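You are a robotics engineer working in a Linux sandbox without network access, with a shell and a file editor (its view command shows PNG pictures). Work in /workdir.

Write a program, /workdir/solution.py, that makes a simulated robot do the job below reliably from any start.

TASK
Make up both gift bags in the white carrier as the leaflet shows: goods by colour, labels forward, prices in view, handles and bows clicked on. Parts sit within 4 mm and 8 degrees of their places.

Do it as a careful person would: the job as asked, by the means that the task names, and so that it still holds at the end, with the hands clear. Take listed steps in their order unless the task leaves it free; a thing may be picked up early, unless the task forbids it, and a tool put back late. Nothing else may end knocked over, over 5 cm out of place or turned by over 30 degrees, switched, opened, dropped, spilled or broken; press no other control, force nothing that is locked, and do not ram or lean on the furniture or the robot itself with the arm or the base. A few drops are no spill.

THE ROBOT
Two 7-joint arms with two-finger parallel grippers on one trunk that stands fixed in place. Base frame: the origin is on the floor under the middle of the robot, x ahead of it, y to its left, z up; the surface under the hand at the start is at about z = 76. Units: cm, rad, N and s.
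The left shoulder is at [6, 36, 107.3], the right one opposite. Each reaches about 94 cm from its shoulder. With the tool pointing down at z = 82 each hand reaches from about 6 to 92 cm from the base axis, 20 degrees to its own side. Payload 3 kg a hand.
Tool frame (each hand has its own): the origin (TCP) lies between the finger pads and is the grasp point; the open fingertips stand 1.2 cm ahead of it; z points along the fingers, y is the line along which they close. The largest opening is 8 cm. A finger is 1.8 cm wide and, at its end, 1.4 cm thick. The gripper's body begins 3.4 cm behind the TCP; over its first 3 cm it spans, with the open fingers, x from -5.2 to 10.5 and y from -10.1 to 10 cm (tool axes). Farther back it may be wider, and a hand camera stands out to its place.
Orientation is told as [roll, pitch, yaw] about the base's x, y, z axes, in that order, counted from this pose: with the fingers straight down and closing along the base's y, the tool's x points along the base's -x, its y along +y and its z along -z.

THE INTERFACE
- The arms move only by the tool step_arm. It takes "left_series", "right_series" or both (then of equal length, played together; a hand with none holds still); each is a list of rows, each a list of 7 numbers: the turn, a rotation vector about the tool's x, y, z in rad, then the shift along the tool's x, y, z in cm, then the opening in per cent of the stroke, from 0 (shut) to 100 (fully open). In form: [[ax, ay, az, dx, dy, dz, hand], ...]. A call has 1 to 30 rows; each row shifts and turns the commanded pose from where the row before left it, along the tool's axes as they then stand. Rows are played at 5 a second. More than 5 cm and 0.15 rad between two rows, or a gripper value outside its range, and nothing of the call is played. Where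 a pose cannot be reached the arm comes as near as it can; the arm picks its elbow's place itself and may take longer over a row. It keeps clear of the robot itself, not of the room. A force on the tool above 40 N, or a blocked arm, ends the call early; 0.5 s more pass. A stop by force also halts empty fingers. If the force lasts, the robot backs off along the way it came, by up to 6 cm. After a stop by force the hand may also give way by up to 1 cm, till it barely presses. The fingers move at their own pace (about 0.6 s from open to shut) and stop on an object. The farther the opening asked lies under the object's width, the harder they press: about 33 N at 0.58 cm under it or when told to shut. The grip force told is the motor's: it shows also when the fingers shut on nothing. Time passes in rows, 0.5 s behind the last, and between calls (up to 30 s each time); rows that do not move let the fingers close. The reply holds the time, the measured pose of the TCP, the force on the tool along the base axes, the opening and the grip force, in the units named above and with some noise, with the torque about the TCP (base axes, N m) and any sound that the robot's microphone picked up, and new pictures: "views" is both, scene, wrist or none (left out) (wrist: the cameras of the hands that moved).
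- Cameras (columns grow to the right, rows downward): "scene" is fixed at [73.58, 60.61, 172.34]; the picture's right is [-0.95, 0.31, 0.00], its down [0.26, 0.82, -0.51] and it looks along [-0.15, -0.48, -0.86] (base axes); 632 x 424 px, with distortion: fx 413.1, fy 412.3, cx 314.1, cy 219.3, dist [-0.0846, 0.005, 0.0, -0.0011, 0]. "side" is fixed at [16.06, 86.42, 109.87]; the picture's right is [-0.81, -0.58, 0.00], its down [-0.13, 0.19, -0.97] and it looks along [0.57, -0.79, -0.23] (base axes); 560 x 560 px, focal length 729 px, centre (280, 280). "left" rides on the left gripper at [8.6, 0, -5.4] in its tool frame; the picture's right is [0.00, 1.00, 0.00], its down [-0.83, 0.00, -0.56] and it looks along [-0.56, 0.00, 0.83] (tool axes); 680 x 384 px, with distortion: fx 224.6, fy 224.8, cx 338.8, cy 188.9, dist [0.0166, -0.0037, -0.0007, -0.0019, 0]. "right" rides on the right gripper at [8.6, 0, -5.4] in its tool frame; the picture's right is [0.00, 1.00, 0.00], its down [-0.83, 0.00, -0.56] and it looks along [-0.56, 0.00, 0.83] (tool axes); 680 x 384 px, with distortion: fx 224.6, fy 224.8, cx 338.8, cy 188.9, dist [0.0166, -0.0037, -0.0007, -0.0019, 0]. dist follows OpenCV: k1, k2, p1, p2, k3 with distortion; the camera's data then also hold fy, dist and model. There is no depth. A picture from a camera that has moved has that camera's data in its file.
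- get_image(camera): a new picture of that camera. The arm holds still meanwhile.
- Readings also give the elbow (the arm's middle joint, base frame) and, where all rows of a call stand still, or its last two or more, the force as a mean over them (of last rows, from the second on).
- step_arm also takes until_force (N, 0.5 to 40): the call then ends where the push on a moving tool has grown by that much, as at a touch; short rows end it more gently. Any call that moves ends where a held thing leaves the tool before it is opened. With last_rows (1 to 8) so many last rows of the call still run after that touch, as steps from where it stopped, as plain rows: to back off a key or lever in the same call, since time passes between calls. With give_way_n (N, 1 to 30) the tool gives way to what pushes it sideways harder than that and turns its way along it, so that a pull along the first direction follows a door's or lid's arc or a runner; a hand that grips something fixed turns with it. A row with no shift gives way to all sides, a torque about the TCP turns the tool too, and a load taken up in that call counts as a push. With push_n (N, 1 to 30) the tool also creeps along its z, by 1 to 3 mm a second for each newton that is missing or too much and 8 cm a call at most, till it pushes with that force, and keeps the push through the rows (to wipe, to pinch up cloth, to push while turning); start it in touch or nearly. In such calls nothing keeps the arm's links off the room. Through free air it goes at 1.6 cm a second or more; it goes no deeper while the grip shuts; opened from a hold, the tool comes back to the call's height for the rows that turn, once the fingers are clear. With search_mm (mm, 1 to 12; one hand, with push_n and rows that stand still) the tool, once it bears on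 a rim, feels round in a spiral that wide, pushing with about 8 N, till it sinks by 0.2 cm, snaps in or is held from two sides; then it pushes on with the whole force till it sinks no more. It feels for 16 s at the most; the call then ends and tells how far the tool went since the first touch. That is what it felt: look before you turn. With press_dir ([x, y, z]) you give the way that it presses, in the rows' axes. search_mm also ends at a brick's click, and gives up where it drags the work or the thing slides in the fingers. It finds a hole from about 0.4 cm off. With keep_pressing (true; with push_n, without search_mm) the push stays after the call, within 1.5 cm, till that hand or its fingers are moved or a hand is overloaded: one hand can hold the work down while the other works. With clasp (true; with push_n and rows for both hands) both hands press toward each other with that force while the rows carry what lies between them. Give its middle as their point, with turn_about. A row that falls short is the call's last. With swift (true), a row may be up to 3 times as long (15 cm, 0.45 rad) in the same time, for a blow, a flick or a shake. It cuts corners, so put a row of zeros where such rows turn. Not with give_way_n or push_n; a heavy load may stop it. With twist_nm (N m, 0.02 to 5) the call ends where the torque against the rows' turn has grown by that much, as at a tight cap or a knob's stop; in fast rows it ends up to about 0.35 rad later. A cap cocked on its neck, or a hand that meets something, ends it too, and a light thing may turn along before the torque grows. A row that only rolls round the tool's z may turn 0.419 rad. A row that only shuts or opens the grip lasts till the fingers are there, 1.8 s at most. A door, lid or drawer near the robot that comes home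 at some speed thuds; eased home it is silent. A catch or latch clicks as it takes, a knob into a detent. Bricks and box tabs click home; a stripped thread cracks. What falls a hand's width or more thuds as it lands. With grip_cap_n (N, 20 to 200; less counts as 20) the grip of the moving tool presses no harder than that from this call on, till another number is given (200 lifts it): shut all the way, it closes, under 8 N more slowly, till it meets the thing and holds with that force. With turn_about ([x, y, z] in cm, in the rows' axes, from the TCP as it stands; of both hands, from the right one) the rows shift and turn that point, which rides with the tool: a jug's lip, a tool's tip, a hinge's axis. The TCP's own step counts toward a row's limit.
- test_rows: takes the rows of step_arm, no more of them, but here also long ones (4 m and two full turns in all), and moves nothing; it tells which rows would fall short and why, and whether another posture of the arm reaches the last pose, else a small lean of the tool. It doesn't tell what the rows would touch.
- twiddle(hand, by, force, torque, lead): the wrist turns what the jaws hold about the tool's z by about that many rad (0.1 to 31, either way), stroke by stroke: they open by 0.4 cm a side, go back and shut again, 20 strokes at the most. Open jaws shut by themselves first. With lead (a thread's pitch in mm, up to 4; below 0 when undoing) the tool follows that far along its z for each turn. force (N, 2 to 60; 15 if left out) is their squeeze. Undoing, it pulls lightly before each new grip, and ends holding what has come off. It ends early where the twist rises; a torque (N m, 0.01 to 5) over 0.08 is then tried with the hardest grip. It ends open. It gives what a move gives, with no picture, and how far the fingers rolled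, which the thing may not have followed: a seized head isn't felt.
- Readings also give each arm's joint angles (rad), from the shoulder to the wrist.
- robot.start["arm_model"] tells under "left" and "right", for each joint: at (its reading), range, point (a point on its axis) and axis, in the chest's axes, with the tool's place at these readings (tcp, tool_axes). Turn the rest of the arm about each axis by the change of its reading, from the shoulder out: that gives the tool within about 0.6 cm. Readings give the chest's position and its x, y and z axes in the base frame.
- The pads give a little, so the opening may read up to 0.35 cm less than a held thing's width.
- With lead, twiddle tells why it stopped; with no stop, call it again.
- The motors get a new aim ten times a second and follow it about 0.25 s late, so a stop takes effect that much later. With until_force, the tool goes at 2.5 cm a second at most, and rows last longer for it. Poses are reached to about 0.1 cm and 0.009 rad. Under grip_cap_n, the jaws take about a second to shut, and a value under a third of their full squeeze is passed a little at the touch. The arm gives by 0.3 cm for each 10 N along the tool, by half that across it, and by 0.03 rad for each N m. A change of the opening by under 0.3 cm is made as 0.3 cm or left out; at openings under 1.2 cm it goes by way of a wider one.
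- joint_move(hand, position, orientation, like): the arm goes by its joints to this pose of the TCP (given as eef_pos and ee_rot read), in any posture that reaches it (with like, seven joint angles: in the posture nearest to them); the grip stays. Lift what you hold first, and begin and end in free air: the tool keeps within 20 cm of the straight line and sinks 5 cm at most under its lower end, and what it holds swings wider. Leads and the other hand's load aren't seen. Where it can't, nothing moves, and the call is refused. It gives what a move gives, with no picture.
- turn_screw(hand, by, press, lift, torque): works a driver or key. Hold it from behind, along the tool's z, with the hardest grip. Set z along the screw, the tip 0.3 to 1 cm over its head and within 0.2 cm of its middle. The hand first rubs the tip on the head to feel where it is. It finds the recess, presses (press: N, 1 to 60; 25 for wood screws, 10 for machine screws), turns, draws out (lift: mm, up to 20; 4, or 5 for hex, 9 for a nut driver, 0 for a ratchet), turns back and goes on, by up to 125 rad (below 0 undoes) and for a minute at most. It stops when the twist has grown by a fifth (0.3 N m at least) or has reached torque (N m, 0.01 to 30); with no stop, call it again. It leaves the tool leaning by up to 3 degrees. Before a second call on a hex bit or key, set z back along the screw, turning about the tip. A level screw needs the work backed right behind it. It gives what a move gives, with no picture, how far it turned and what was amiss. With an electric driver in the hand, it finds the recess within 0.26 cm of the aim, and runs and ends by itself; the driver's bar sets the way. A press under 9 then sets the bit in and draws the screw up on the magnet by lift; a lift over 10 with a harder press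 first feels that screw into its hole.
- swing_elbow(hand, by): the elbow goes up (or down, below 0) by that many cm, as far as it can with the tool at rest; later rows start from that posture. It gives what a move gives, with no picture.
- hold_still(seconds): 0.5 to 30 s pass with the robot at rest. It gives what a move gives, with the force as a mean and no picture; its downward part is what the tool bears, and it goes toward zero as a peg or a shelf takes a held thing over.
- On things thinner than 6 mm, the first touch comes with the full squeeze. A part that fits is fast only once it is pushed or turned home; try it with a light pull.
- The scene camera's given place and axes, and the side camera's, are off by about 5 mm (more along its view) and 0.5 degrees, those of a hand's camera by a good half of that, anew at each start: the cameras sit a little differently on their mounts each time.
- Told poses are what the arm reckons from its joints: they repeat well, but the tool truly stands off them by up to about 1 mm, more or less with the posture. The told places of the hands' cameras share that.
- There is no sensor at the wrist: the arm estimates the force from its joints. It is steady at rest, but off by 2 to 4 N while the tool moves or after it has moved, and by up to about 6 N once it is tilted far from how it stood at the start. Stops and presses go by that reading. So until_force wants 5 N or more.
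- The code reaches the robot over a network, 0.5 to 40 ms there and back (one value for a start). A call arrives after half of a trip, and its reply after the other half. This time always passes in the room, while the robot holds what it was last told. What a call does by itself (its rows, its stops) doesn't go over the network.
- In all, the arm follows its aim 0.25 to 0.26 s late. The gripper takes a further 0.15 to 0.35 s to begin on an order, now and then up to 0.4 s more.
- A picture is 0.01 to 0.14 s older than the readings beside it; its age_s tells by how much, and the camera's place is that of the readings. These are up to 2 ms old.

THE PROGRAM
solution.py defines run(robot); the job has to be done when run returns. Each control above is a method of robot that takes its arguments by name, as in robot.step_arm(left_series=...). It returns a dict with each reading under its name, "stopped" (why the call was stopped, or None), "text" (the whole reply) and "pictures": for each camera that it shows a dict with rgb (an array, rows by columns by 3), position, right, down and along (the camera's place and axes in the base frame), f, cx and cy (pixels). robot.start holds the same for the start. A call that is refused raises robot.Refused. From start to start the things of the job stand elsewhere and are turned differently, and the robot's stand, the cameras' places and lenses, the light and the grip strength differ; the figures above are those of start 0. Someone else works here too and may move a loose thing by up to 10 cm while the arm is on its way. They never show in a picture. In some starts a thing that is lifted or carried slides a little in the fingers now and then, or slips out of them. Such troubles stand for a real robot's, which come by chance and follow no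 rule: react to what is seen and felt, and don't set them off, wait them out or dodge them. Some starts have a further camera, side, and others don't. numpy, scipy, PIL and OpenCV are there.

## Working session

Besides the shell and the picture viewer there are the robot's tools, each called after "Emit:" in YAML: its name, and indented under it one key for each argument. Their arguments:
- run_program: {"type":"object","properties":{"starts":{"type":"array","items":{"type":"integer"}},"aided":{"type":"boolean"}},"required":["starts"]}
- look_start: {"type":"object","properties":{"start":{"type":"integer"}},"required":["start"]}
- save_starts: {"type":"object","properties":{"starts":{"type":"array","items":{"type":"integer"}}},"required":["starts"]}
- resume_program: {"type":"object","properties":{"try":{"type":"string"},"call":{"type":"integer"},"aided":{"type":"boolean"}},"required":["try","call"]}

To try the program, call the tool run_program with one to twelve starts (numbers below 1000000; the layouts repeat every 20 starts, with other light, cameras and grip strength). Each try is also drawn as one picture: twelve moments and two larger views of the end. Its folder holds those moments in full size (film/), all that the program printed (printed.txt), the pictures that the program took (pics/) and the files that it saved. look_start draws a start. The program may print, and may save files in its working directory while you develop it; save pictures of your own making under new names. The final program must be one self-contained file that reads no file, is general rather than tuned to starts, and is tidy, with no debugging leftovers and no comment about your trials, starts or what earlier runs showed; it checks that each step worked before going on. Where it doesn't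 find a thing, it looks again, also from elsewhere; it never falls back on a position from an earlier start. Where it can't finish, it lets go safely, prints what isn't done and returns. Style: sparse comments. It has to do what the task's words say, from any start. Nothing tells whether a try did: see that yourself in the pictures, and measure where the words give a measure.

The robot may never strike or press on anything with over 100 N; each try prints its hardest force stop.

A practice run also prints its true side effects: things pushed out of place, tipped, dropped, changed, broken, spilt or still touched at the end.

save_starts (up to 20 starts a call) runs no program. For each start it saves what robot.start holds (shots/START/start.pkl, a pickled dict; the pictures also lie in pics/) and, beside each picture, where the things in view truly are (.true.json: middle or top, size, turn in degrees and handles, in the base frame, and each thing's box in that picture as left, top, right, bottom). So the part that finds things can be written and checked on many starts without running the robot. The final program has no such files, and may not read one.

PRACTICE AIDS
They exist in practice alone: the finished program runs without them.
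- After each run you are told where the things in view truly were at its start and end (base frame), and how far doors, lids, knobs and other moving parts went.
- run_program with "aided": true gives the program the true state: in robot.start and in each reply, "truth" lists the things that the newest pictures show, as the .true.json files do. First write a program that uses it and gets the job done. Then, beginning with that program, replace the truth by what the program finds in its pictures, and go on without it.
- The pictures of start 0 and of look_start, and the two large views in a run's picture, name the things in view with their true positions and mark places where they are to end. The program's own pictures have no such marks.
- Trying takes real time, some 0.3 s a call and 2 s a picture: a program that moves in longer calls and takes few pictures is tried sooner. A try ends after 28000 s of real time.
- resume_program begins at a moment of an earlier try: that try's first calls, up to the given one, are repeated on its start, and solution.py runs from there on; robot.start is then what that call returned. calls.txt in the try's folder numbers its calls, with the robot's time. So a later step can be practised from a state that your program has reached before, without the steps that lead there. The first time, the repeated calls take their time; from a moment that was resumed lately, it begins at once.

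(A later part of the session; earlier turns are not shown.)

```bash
cd /workdir && sed -n '1,349p;405,640p' solution.py | cut -c1-170
```

```text
import base64
import itertools
import zlib
from collections import namedtuple
from contextlib import contextmanager, suppress
from functools import lru_cache

import cv2
import numpy as np
from scipy.ndimage import map_coordinates
from scipy.optimize import least_squares
from scipy.sparse.csgraph import dijkstra
from scipy.spatial import ConvexHull, cKDTree
from scipy.spatial.transform import Rotation

HANDS = ("left", "right")
COLOURS = ("purple", "orange")
TABLE = 76.0
EX, EY, EZ = np.eye(3)


# ---------------------------------------------------------------- frames

def frame(p=(0, 0, 0), R=None):
    T = np.eye(4)
    T[:3, 3] = p
    if R is not None:
        T[:3, :3] = R
    return T


def shift(x=0.0, y=0.0, z=0.0):
    return frame((x, y, z))


def spin(vector):
    return cv2.Rodrigues(np.asarray(vector, float))[0]


def turn(axis, degrees):
    return frame(R=spin(np.asarray(axis, float) * np.radians(degrees)))


def twist(x):
    return frame(x[:3], spin(x[3:]))


def inv(T):
    return frame(-T[:3, :3].T @ T[:3, 3], T[:3, :3].T)


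def apply(T, points):
    return np.asarray(points, float) @ T[:3, :3].T + T[:3, 3]


def moved(T, by):
    return frame(T[:3, 3] + by, T[:3, :3])


def rotvec(R):
    return Rotation.from_matrix(R[..., :3, :3]).as_rotvec()


def apart(A, B):
    """Distance (cm) and angle (degrees) between two frames."""
    return np.linalg.norm(A[:3, 3] - B[:3, 3]), np.degrees(np.linalg.norm(rotvec(inv(A) @ B)))


def unit(v):
    v = np.asarray(v, float)
    return v / np.maximum(np.linalg.norm(v, axis=-1, keepdims=True), 1e-9)


def heading(v):
    return np.degrees(np.arctan2(v[1], v[0]))


def upright(x, y, z, yaw):
    return shift(x, y, z) @ turn(EZ, yaw)


DOWN = turn(EY, 180)


# ---------------------------------------------------------------- arm kinematics

SHOULDER = {"left": np.array([6.0, 36.0, 107.3]), "right": np.array([6.0, -36.0, 107.3])}
JOINT_SIGN = {"left": np.array([-1.0, 1, -1, 1, -1, 1, -1]), "right": np.ones(7)}
JOINT_LOW = np.array([-2.862, -1.728, -2.862, 0.47, -2.862, -0.576, -3.648])
JOINT_HIGH = np.array([2.862, 1.728, 2.862, 3.037, 2.862, 3.124, 2.077])
LINKS = np.array([[0, 0, 0], [0, 0, 0], [8.25, 0, 31.6], [-8.25, 0, 38.4], [0, 0, 0], [-8.8, 0, 20.7], [0, 0, 0]])
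LEVER = 30.0


def chain(hand, q):
    """Tool frames, joint points and joint axes for a batch of postures."""
    n = len(q)
    R, p = np.tile(np.eye(3), (n, 1, 1)), np.tile(SHOULDER[hand], (n, 1))
    points, axes = np.empty((n, 7, 3)), np.empty((n, 7, 3))
    a = q * JOINT_SIGN[hand]
    cos, sin = np.cos(a)[..., None], np.sin(a)[..., None]
    for j in range(7):
        k, u, v = (1, 2, 0) if j % 2 else (2, 0, 1)
        points[:, j], axes[:, j] = p, R[:, :, k] * JOINT_SIGN[hand][j]
        R[:, :, u], R[:, :, v] = (cos[:, j] * R[:, :, u] + sin[:, j] * R[:, :, v],
                                  cos[:, j] * R[:, :, v] - sin[:, j] * R[:, :, u])
        p = p + R @ LINKS[j]
    T = np.tile(np.eye(4), (n, 1, 1))
    T[:, :3, :3], T[:, :3, 3] = R, p
    return T, points, axes


def solve_arm(hand, goals, q, rounds, margin=0.02):
    """Damped least squares from postures q; returns the postures and which goals they meet."""
    q = np.array(q, float)
    low, high = JOINT_LOW + margin, JOINT_HIGH - margin
    for i in range(rounds + 1):
        T, points, axes = chain(hand, q)
        error = np.hstack([(goals[:, :3, 3] - T[:, :3, 3]) / LEVER,
                           rotvec(goals[:, :3, :3] @ T[:, :3, :3].transpose(0, 2, 1))])
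        size = np.linalg.norm(error, axis=1)
        if i == rounds or (i > 1 and size.max() < 1e-3):
            break
        J = np.concatenate([np.cross(axes, T[:, None, :3, 3] - points) / LEVER, axes], 2).transpose(0, 2, 1)
        wish = (np.clip(low + 0.4 - q, 0, None) - np.clip(q - high + 0.4, 0, None)) * 0.3
        wish[:, 2] -= 0.05 * q[:, 2]
        wish *= i < rounds - 3
        back = J.transpose(0, 2, 1) @ np.linalg.inv(J @ J.transpose(0, 2, 1) + 2e-3 * np.eye(6))
        step = wish + (back @ (error - (J @ wish[..., None])[..., 0])[..., None])[..., 0]
        q = np.clip(q + step / np.maximum(1, np.abs(step).max(1, keepdims=True) / 0.4), low, high)
    return q, size < 4e-3


def postures(hand, goals, margin=0.02):
    """Elbow-up postures for a batch of tool frames, and which of them are within reach."""
    goals = np.asarray(goals)
    side = JOINT_SIGN[hand][0]
    offset = goals[:, :3, 3] - 20.7 * goals[:, :3, 2] - SHOULDER[hand]
    q = np.tile([0.0, 0.35, 0.0, 1.7, 0.0, 1.1, 0.0], (len(goals), 1))
    q[:, 0] = np.arctan2(offset[:, 1], offset[:, 0]) * side
    change = Rotation.from_matrix(chain(hand, q)[0][:, :3, :3].transpose(0, 2, 1) @ goals[:, :3, :3]).as_quat()
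    roll = 2 * np.arctan2(change[:, 2], change[:, 3]) * side
    q[:, 6] = np.clip((roll + 0.785 + np.pi) % (2 * np.pi) - np.pi - 0.785, JOINT_LOW[6], JOINT_HIGH[6])
    return solve_arm(hand, goals, q, 40, margin)


# ---------------------------------------------------------------- shapes

TINT, PLAIN, BULK, CLEAR = range(4)


class Solid:
    """A convex piece. Its look: in the bag's colour, with plain edges, merely opaque, or see-through."""

    def __init__(self, corners, look):
        self.hull, self.look = ConvexHull(np.asarray(corners, float)), look
        self.corners = self.hull.points[self.hull.vertices]
        self.planes = self.hull.equations[np.unique(self.hull.equations.round(3) + 0.0, axis=0, return_index=True)[1]]

    def skin(self, step):
        points = []
        for a, b, c in self.hull.points[self.hull.simplices]:
            n = int(max(np.linalg.norm(b - a), np.linalg.norm(c - a), np.linalg.norm(c - b)) / step * 1.5) + 1
            i, j = np.nonzero(np.add.outer(np.arange(n + 1), np.arange(n + 1)) <= n)
            points.append(a + np.outer(i / n, b - a) + np.outer(j / n, c - a))
        return thin(np.vstack([self.corners] + points), step)

    def edges(self):
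        normals = self.hull.equations[:, :3]
        return [edge(*self.hull.points[np.delete(face, k)], normals[i], normals[j], self.look)
                for i, face in enumerate(self.hull.simplices) for k, j in enumerate(self.hull.neighbors[i])
                if j > i and normals[i] @ normals[j] < 0.9999]


def thin(points, step):
    return points[np.sort(np.unique(np.floor(points / step + 0.37), axis=0, return_index=True)[1])]


def edge(a, b, one, other, look):
    """Rows of point, tangent, both face normals and look along a straight edge."""
    n = max(1, round(np.linalg.norm(b - a) / 0.35))
    return np.c_[a + np.outer((np.arange(n) + 0.5) / n, b - a), np.tile(np.r_[unit(b - a), one, other, look], (n, 1))]


def mark(corners, normal, look=TINT):
    """The closed outline of a hole or a print on a face."""
    corners = np.asarray(corners, float)
    return np.vstack([edge(a, b, normal, normal, look) for a, b in zip(corners, np.roll(corners, -1, 0))])


def ring(x, y, z, r, sides=32, squash=1.0):
    a = (np.arange(sides) + 0.5) * 2 * np.pi / sides
    return np.c_[x + r * np.cos(a), y + r * squash * np.sin(a), np.full(sides, z)]


def box(xs, ys, zs, look=BULK):
    return Solid(list(itertools.product(xs, ys, zs)), look)


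def lathe(profile, look, sides=32, squash=1.0):
    return Solid(np.vstack([ring(0, 0, z, r, sides, squash) for r, z in profile]), look)


def rod(a, b, r, look, sides=12):
    along = unit(np.subtract(b, a))
    across = unit(np.cross(along, EY if abs(along[1]) < 0.9 else EX))
    circle = ring(0, 0, 0, r, sides) @ np.array([across, np.cross(along, across), along])
    return Solid(np.vstack([circle + a, circle + b]), look)


class Shape:
    """A rigid body made of convex pieces, with the marks and prints that it bears."""

    def __init__(self, solids, marks=(), prints=(), step=0.6):
        self.solids, self.prints = solids, prints
        self.planes, self.firsts = self.stack(solids)
        self.opaque = self.stack([s for s in solids if s.look != CLEAR])
        self.corners = np.vstack([s.corners for s in solids])
        self.low, self.high = self.corners.min(0), self.corners.max(0)
        self.middle, self.radius = (self.low + self.high) / 2, np.linalg.norm(self.high - self.low) / 2
        skin = np.vstack([s.skin(step) for s in solids])
        self.skin = skin[self.gap(skin) > -0.05]
        edges = np.vstack([np.zeros((0, 13))] + [e for s in solids if s.look < BULK for e in s.edges()])
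        point, one, other = edges[:, :3], edges[:, 6:9], edges[:, 9:12]
        bare = np.minimum(self.gap(point + 0.04 * (one - 0.5 * other), self.opaque),
                          self.gap(point + 0.04 * (other - 0.5 * one), self.opaque)) > 0
        self.edges = np.vstack([edges[bare], *marks])

    @staticmethod
    def stack(solids):
        return np.vstack([s.planes for s in solids]), np.cumsum([0] + [len(s.planes) for s in solids[:-1]])

    def gap(self, points, pieces=None):
        """How far points lie outside (never overstated); below zero inside."""
        planes, firsts = pieces or (self.planes, self.firsts)
        return np.maximum.reduceat(points @ planes[:, :3].T + planes[:, 3], firsts, 1).min(1)

    def clearance(self, T, points, limit=3.0):
        """The least gap, up to the limit, between points and this body at frame T."""
        local = (points - T[:3, 3]) @ T[:3, :3]
        local = local[((local > self.low - limit) & (local < self.high + limit)).all(1)]
        return min(limit, self.gap(local).min()) if len(local) else limit

    def hides(self, T, eye, points, grow):
        """Which points this body at frame T screens from the eye."""
        eye, points = (eye - T[:3, 3]) @ T[:3, :3], (points - T[:3, 3]) @ T[:3, :3]
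        rays = points - eye
        nearest = np.clip(rays @ (self.middle - eye) / (rays ** 2).sum(1), 0, 1)[:, None] * rays + eye
        hidden = np.linalg.norm(nearest - self.middle, axis=1) < self.radius + grow
        if hidden.any():
            planes, firsts = self.opaque
            a = planes[:, :3] @ eye + planes[:, 3] - grow
            b = points[hidden] @ planes[:, :3].T + planes[:, 3] - grow
            t = a / np.where(np.abs(a - b) < 1e-9, 1e-9, a - b)
            enter = np.where(a > 0, np.where(b < 0, t, 9), 0)
            leave = np.where((a <= 0) & (b > 0), t, 1)
            hidden[hidden] = (np.maximum.reduceat(enter, firsts, 1) < np.minimum.reduceat(leave, firsts, 1)).any(1)
        return hidden


def flat(y, lean=0.0):
    """A face toward the front, as a map from (u, v) to points and normals."""
    R = turn(EX, -lean)[:3, :3]
    return lambda u, v: (np.stack([u, 0 * u + y, v], -1) @ R.T, np.broadcast_to(-R[:, 1], (*u.shape, 3)))


def wrapped(a, b):
    """The wall of an upright oval bottle, with u running round it from the front (from the back if a, b < 0)."""
    angles = np.linspace(-np.pi, np.pi, 361)
    arc = np.cumsum(np.hypot(a * np.cos(angles), b * np.sin(angles))) * np.pi / 180

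    def surface(u, v):
        t = np.interp(u, arc - arc[180], angles)
        return np.stack([a * np.sin(t), -b * np.cos(t), v], -1), unit(np.stack([b * np.sin(t), -a * np.cos(t), 0 * t], -1))
    return surface


def stripes(image, size):
    """What changes from top to bottom in a picture; glints on a bottle run the other way and drop out."""
    return image - cv2.blur(image, (1, size))


class Print:
    """A pattern on a part's surface; it is centred on u = 0, and its top row lies at v = top."""
    MARGIN, HALF = 10, 7

    def __init__(self, name, step, top, surface, colour=None):
        image = pattern(name)
        self.step, self.colour, m, h = step, colour, self.MARGIN, self.HALF
        self.image = cv2.GaussianBlur(image / np.float32(image.max()), (0, 0), 0.5)
        self.padded = np.pad(self.image, m, constant_values=np.median(self.image[[0, -1]]))
        rows, columns = np.indices(self.padded.shape) - m
        self.points, self.normals = surface(step * (columns - (image.shape[1] - 1) / 2), top - step * rows)
        spots = itertools.product(*(np.linspace(m + h, m + n - h - 1, max(1, (n - h) // h)).astype(int) for n in image.shape))
        self.spots = np.array([(r, c) for r, c in spots if self.padded[r - h + 1:r + h, c - h + 1:c + h].std() > 0.08])

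    def shown(self, T, view, bodies, index):
        points = apply(T, self.points[index])
        facing = (unit(view.pose[:3, 3] - points) * (self.normals[index] @ T[:3, :3].T)).sum(-1) > 0.3
        if facing.any():
            facing[facing] = view.shows(points[facing], bodies)
        return facing

    def likeness(self, T, view, bodies=(), slack=0):
        """How much of the pattern the view bears out for the part at frame T, give or take so many rows."""
        shown = self.shown(T, view, bodies, np.s_[2::4, 2::4])
        if not shown.any():
            return 0.0
        mask = cv2.erode(cv2.resize(shown.astype(np.float32), self.padded.shape[::-1]), np.ones((3, 3)))
        seen, own = (mask * stripes(cv2.GaussianBlur(image, (0, 0), 1.2), 11)
                     for image in (sample(view.pale, view.project(apply(T, self.points))), self.padded))
        match = max((np.roll(seen, rows, 0) * own).sum() for rows in range(-slack, slack + 1))
        match /= np.sqrt(((seen ** 2).sum() + 1e-4 * mask.sum() + 1e-6) * ((own ** 2).sum() + 1e-6))
        return max(match, 0) ** 2 * np.sqrt((own ** 2).sum())

    def cues(self, T, view, bodies, reach):
        """Like edge_cues, from patches of the pattern that are found again in the view."""
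        h = self.HALF
        around = self.spots[:, None] + h * np.array([(0, 0), (-1, -1), (-1, 1), (1, -1), (1, 1)])
        spots = self.spots[self.shown(T, view, bodies, (around[..., 0], around[..., 1])).all(1)]
        if not len(spots):
            return None
        points = apply(T, self.points)
        pixels = view.project(points)
        seen, slopes = sample(view.pale, pixels), np.stack(np.gradient(pixels, axis=(0, 1)), -1)[tuple(spots.T)]
        scale = np.median(np.linalg.norm(slopes, axis=1), 0)
        blur = np.sqrt(np.clip((1.1 / scale) ** 2 - 0.8, 0.01, 9))
        own, far = cv2.GaussianBlur(self.padded, (0, 0), blur[1], None, blur[0]), int(min(self.MARGIN, 2 + reach / scale.min()))
        rows = []
        for (r, c), slope in zip(spots, slopes):
            match = cv2.matchTemplate(seen[r - h - far:r + h + far + 1, c - h - far:c + h + far + 1],
                                      own[r - h:r + h + 1, c - h:c + h + 1], cv2.TM_CCOEFF_NORMED)
            away = np.linalg.norm((np.moveaxis(np.indices(match.shape), 0, -1) - far) @ slope.T, axis=2)
            i, j = np.add(np.unravel_index((match - 0.1 * away / reach)[1:-1, 1:-1].argmax(), (2 * far - 1,) * 2), 1)
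            m = match[i - 1:i + 2, j - 1:j + 2]
            skewed = (m[0, 2] + m[2, 0] - m[0, 0] - m[2, 2]) / 4
            sharp, ways = np.linalg.eigh([[2 * m[1, 1] - m[0, 1] - m[2, 1], skewed], [skewed, 2 * m[1, 1] - m[1, 0] - m[1, 2]]])
            for sharpness, way in zip(sharp, ways.T):
                finer = np.clip(way @ (m[2, 1] - m[0, 1], m[1, 2] - m[1, 0]) / 2 / max(sharpness, 0.01), -1, 1)
                normal = unit(np.linalg.solve(slope.T, way))
                offset = normal @ slope @ (np.array([i, j]) - far + finer * way)
                if sharpness > 0.2 * sharp[1]:
                    rows.append([*points[r, c], *pixels[r, c], *normal, offset, ramp(m[1, 1], 0.6, 0.85)])
        return np.split(np.repeat(rows, 2, 0), (3, 5, 7, 8), 1) if rows else None


# Small PNG pictures: the printed patterns, and the corners of the bow's nine lobes.
PATTERNS = {
    "purple gel":
        "`v&4FFuD*3<nPu2=k4rI>?9HWvLWTu0ssK;9X0{f?f*K^-X<UI^%bfB`tAh#_XpavD#iOCF6Orc0lVMV2sO4m)Cm6fs`2>u=`hb|CE&G*T<d!P0000<M"
        "NUMnLSTX",
}


def pattern(name):
    return cv2.imdecode(np.frombuffer(base64.b85decode(PATTERNS[name]), np.uint8), cv2.IMREAD_GRAYSCALE)


# ---------------------------------------------------------------- the hand and the parts
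# A part's frame has x to its right, y to its back and z up, from the middle of its foot.

CAMERA = frame((8.6, 0, -5.4), np.array([[0, 1, 0], [-0.8264, 0, -0.5632], [-0.5632, 0, 0.8264]]).T)


def mirrored(levels):
    return [(x * a, y * b, z) for x, y, z in levels for a in (-1, 1) for b in (-1, 1)]


PALM = Shape([Solid(mirrored([(1.9, 10.2, -3.4), (3.2, 10.3, -8), (3.2, 10.3, -10.5)]), BULK),
              box((-5.3, 0), (-1.5, 1.5), (-9.5, -4.2)), box((8.75, 10.7), (-1.5, 1.5), (-8.1, -4.4)),
              rod((3, 0, -10), (9, 0, -7.2), 0.9, BULK, 6), lathe([(4.7, -10), (5.2, -29)], BULK, 8),
              rod((0, 0, -14), (-6.3, -6.3, -14), 3.2, BULK, 6)], step=1.3)


@lru_cache(None)
def fingers(opening):
    levels = ((0.9, 1.4, 1.2), (1.0, 1.55, -0.7), (1.05, 2.6, -2.6), (1.05, 2.6, -3.5))
    return Shape([Solid([(x, side * (opening / 2 + y), z) for half, thick, z in levels
                         for x in (-half, half) for y in (0, thick)], BULK) for side in (-1, 1)], step=0.4)


def oblong(xs, ys, z):
    return [(xs[0], ys[0], z), (xs[1], ys[0], z), (xs[1], ys[1], z), (xs[0], ys[1], z)]


def tote_shape():
    solids = [box((-6.45, 6.45), (-5.35, 5.35), (0, 0.2), TINT), box((-6.15, 6.15), (-5.05, 0.05), (0.2, 7), TINT),
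              box((-6.15, 6.15), (0, 5.05), (0.2, 3.5), TINT)]
    octagon = [(x - 2.6, y + 2.62, 3.5) for x, y in ((3.4, 1.15), (2.15, 2.4), (-2.15, 2.4), (-3.4, 1.15),
                                                     (-3.4, -1.15), (-2.15, -2.4), (2.15, -2.4), (3.4, -1.15))]
    marks = [mark(corners, EZ) for corners in (octagon, ring(3.65, 2.6, 3.5, 2.4, 40), oblong((2.75, 6.05), (-4.6, -4.2), 7),
                                               oblong((-6.1, 2.35), (-5, -0.25), 7))]
    for s in (-1, 1):
        for zs, look in (((8.85, 9.5), TINT), ((0.2, 8.85), CLEAR)):
            solids += [box((s * 6.15, s * 6.45), (-5.35, 5.35), zs, look), box((-6.45, 6.45), (s * 5.05, s * 5.35), zs, look)]
        solids.append(box((s * 6.44, s * 7.8), (-0.78, 0.78), (5.7, 9.15), TINT))
        marks.append(mark(ring(s * 7.1, 0, 9.15, 0.45, 10), EZ))
    return Shape(solids, marks)


def carrier_shape():
    solids = [box((-16.5, 16.5), (s * 5.62, s * 6.6), (0, 2.4), PLAIN) for s in (-1, 1)]
    solids += [box(xs, (-6.6, 6.6), (0, 2.4), PLAIN) for xs in ((-16.5, -15.52), (-2.1, 2.1), (15.52, 16.5))]
    return Shape(solids + [box((-16, 16), (-6, 6), (0, 0.95))], prints=[Print("carrier", 0.15, 2.25, flat(-6.6))], step=0.8)


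def handle_shape():
    arc = [(2.6 + 4.5 * np.cos(a), 0, 11.6 + 4.5 * np.sin(a)) for a in np.linspace(0, np.pi / 2, 9)]
    half = np.array([(7.1, 0, 0)] + arc)
    line = np.vstack([half, half[::-1] * (-1, 1, 1)])
    return Shape([rod(a, b, 0.3, TINT) for a, b in zip(line, line[1:])], step=0.4)


def gel_shape():
    prints = [Print(colour + " gel", 0.1, 11.8, wrapped(3.3, 2.25), colour) for colour in COLOURS]
    return Shape([lathe([(1.82, 13.9), (1.82, 16.85), (1.7, 17)], TINT),
                  lathe([(2.6, 0.2), (3.15, 1.1), (3.2, 2.0), (3.2, 11.2), (2.7, 12.7)], TINT, squash=0.675),
                  lathe([(2.7, 0), (3.3, 1), (3.3, 12), (2, 13.9)], CLEAR, 16, 0.69)],
                 prints=prints + [Print("gel back", 0.1, 7.8, wrapped(-3.3, -2.25))])


def mist_shape():
    return Shape([lathe([(2.15, 0.2), (2.15, 13.7)], TINT), lathe([(1.17, 15.0), (1.17, 16.65)], PLAIN),
                  lathe([(0.6, 17.2), (0.6, 18.7)], PLAIN, 16),
                  lathe([(2.25, 0), (2.25, 14.3), (1.6, 15)], CLEAR, 16), lathe([(1.6, 15), (1.6, 19.4)], CLEAR, 16)],
                 prints=[Print(colour + " mist", 0.1, 13.4, wrapped(2.25, 2.25), colour) for colour in COLOURS])


LEAF = [(-3.05, 1.4, 3), (-3.35, 1.3, 4), (-3.45, 1.3, 5), (-3.25, 1.3, 6), (-2.85, 1.3, 7), (-2.15, 1.4, 8), (-1.45, 1.2, 9)]


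def pouf_shape():
    rings = [ring(-0.05, 0.05, 4.52 + 4.45 * np.sin(a), 3.5 * np.cos(a) ** 0.89, 24, 0.6 / np.cos(a) ** 0.22)
             for a in np.linspace(-1.45, 1.45, 13)]
    leaf = [(x + dx, y, z) for x, _, z in LEAF[:5] + [(-3.05, 0, 8.8), (-1.25, 0, 9.5)] for dx in (-0.3, 0.3) for y in (0.6, 2)]
    return Shape([Solid(np.vstack(rings), TINT), Solid(leaf, BULK)])


def bow_shape():
    clip = [box((-0.9, 0.9), ys, zs, TINT) for ys, zs in (((-0.58, 0.58), (1.15, 2.7)), ((-0.58, -0.36), (0, 1.15)),
                                                          ((0.36, 0.58), (0, 1.15)))]
    lobes = [Solid(corners.reshape(-1, 3) * 0.04 - (4.5, 4.5, 0), TINT) for corners in pattern("bow")]
    return Shape(clip + lobes + [box((-0.5, 0.5), (-1.1, 0.6), (2.6, 3.7))], step=0.4)


def flag_shape():
    return Shape([box((-2.1, 2.1), (-0.1, 0.1), (5.5, 9.5), PLAIN), box((-1.5, 1.5), (-0.1, 0.1), (0, 5.5), PLAIN)],
                 prints=[Print("flag", 0.1, 9.3, flat(-0.1))], step=0.4)


def leaflet_shape():
    card, prop = (Solid([(x, y, z) for x in (-half, half) for y, z in ((0, 0), (7.4, 29.6), (back, 0))], BULK)
                  for half, back in ((21.4, 0.4), (15.5, 11.5)))
    return Shape([card, prop], prints=[Print("leaflet", 0.4, 30, flat(0, 14))], step=1.2)


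def tray_shape():
    solids = [box((-13.3, 13.3), (-12.5, 12.5), (0, 0.8), PLAIN)]
    for y in (-9.4, -1.8):
        solids += [box((4.3, 13.3), (y + s * 2.4, y + s * 2.7), (0.8, 3), PLAIN) for s in (-1, 1)]
        solids += [box(xs, (y - 2.7, y + 2.7), (0.8, 3), PLAIN) for xs in ((4.3, 4.6), (13, 13.3))]
    for y in (5.2, 10.7):
        solids.append(box((7.3, 11.7), (y - 0.65, y + 0.65), (0.8, 2.3), PLAIN))
    return Shape(solids, step=0.7)


def board_shape():
    solids = [box((-13, 13), (-14.75, 14.75), (0, 0.8), PLAIN)]
    solids += [box((x - 1, x + 1), (y - 1, y + 1), (0.8, 4.8), PLAIN) for x in (-7.1, 7.1) for y in (7, 12.5)]
    solids += [box((-9.7, -6.7), (y - 0.3, y + 0.3), (0.8, 2.7), PLAIN) for y in (-10.35, -2.85)]
    return Shape(solids, step=0.5)


SHAPES = {"tray": tray_shape(), "board": board_shape(), "leaflet": leaflet_shape(), "carrier": carrier_shape(),
          "tote": tote_shape(), "flag": flag_shape(), "pouf": pouf_shape(), "gel": gel_shape(), "mist": mist_shape(),
          "handle": handle_shape(), "bow": bow_shape()}
RIBBON = Shape([Solid(np.vstack([solid.corners for solid in SHAPES["bow"].solids[3:]]), BULK)])
FLAG_SLOTS, HANDLE_SLOTS = [shift(9.5, y, 0) for y in (5.2, 10.7)], [shift(0, y, 0) for y in (7, 12.5)]


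class Thing:
    """A thing on the table, in a hand (its holder) or in another thing (its host)."""

    def __init__(self, kind, colour=None, pose=None, shape=None):
        self.kind, self.colour, self.pose, self.shape = kind, colour, pose, shape or SHAPES[kind]
        self.name = f"{colour} {kind}" if colour else kind
        self.prints = [p for p in self.shape.prints if p.colour in (None, colour)]
        self.holder = self.host = self.origin = self.seat = None
        self.placed = self.askew = self.adrift = False
        self.guests, self.faced, self.clarity = [], True, 1.0

    @property
    def middle(self):
        return apply(self.pose, self.shape.middle)

    def put(self, pose):
        for guest in self.guests:
            guest.put(pose @ (guest.seat if self.pose is None or guest.pose is None else inv(self.pose) @ guest.pose))
        self.pose = pose
        if self.holder:
            self.holder.grip = inv(self.holder.pose) @ pose

    def squash(self, ratio):
        """A soft part gives along the line on which the fingers close, and springs back."""
        self.shape = SHAPES[self.kind]
        if self.kind in ("bow", "pouf") and ratio < 0.94:
            squeeze = inv(self.holder.grip) @ np.diag([1, ratio, 1, 1]) @ self.holder.grip
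            self.shape = Shape([Solid(apply(squeeze, s.corners), s.look) for s in self.shape.solids], step=0.5)

    def lodge(self, host, seat=None):
        if self.host:
            self.host.guests.remove(self)
        self.host, self.seat, self.placed = host, seat, False
        if host:
            host.guests.append(self)


# ---------------------------------------------------------------- pictures

def ramp(x, low, high):
    return np.clip((x - low) / (high - low), 0, 1)


def tint(rgb, colour):
    """How surely white-balanced pixels have this colour, from 0 to 1."""
    r, g, b = np.moveaxis(np.log(np.maximum(rgb, 0) + 0.03), -1, 0)
    if colour == "purple":
        return ramp(b - g, 0.08, 0.3) * ramp(b - r, -0.15, 0.0)
    return ramp(r - b, 0.55, 1.0) * ramp(g - b, 0.05, 0.2) * ramp(r - g, 0.2, 0.35)


def sample(image, pixels):
    flat = pixels.reshape(-1, pixels.shape[-2], 2).astype(np.float32)
    values = cv2.remap(image, flat, None, cv2.INTER_LINEAR, borderMode=cv2.BORDER_REPLICATE)
    return values.reshape(pixels.shape[:-1] + image.shape[2:])


class Lens:
    """What is learnt about one hand camera: how it truly sits, and what white looks like to it."""

    def __init__(self):
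        self.fix, self.white = np.eye(4), np.array([200, 180, 160], np.float32)


class View:
    """An undistorted picture, with the bodies (shape, frame) of the robot that stood in the way."""

    def __init__(self, picture, lens, screens):
        self.K = np.array([[picture["f"], 0, picture["cx"]], [0, picture.get("fy", picture["f"]), picture["cy"]], [0, 0, 1]])
        self.size = np.array(picture["rgb"].shape[1::-1])
        maps = cv2.initUndistortRectifyMap(self.K, np.array(picture.get("dist", np.zeros(5))), None, self.K,
                                           tuple(self.size), cv2.CV_32FC1)
        self.raw = cv2.remap(picture["rgb"], *maps, cv2.INTER_CUBIC, borderMode=cv2.BORDER_REPLICATE)
        U, _, V = np.linalg.svd(np.array([picture["right"], picture["down"], picture["along"]]).T)
        self.told, self.lens, self.screens = frame(picture["position"], U @ V), lens, screens

    @property
    def pose(self):
        return self.told @ self.lens.fix

    @property
    def rgb(self):
        return self.raw / self.lens.white

    @property
    def pale(self):
        return np.minimum.reduce(cv2.split(self.rgb))

    def project(self, points):
        local = apply(inv(self.pose), points)
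        return local[..., :2] / np.maximum(local[..., 2:], 1e-3) * np.diag(self.K)[:2] + self.K[:2, 2]

    def rays(self, pixels):
        return unit(np.concatenate([(pixels - self.K[:2, 2]) / np.diag(self.K)[:2], np.ones_like(pixels[..., :1])], -1))

    def shows(self, points, bodies=(), grow=0.15):
        pixels = self.project(points)
        shown = ((pixels > 4) & (pixels < self.size - (5, 26))).all(1)
        for shape, T in (*self.screens, *bodies):
            if shown.any():
                shown[shown] = ~shape.hides(T, self.pose[:3, 3], points[shown], grow)
        return shown


# ---------------------------------------------------------------- fitting shapes to pictures
```

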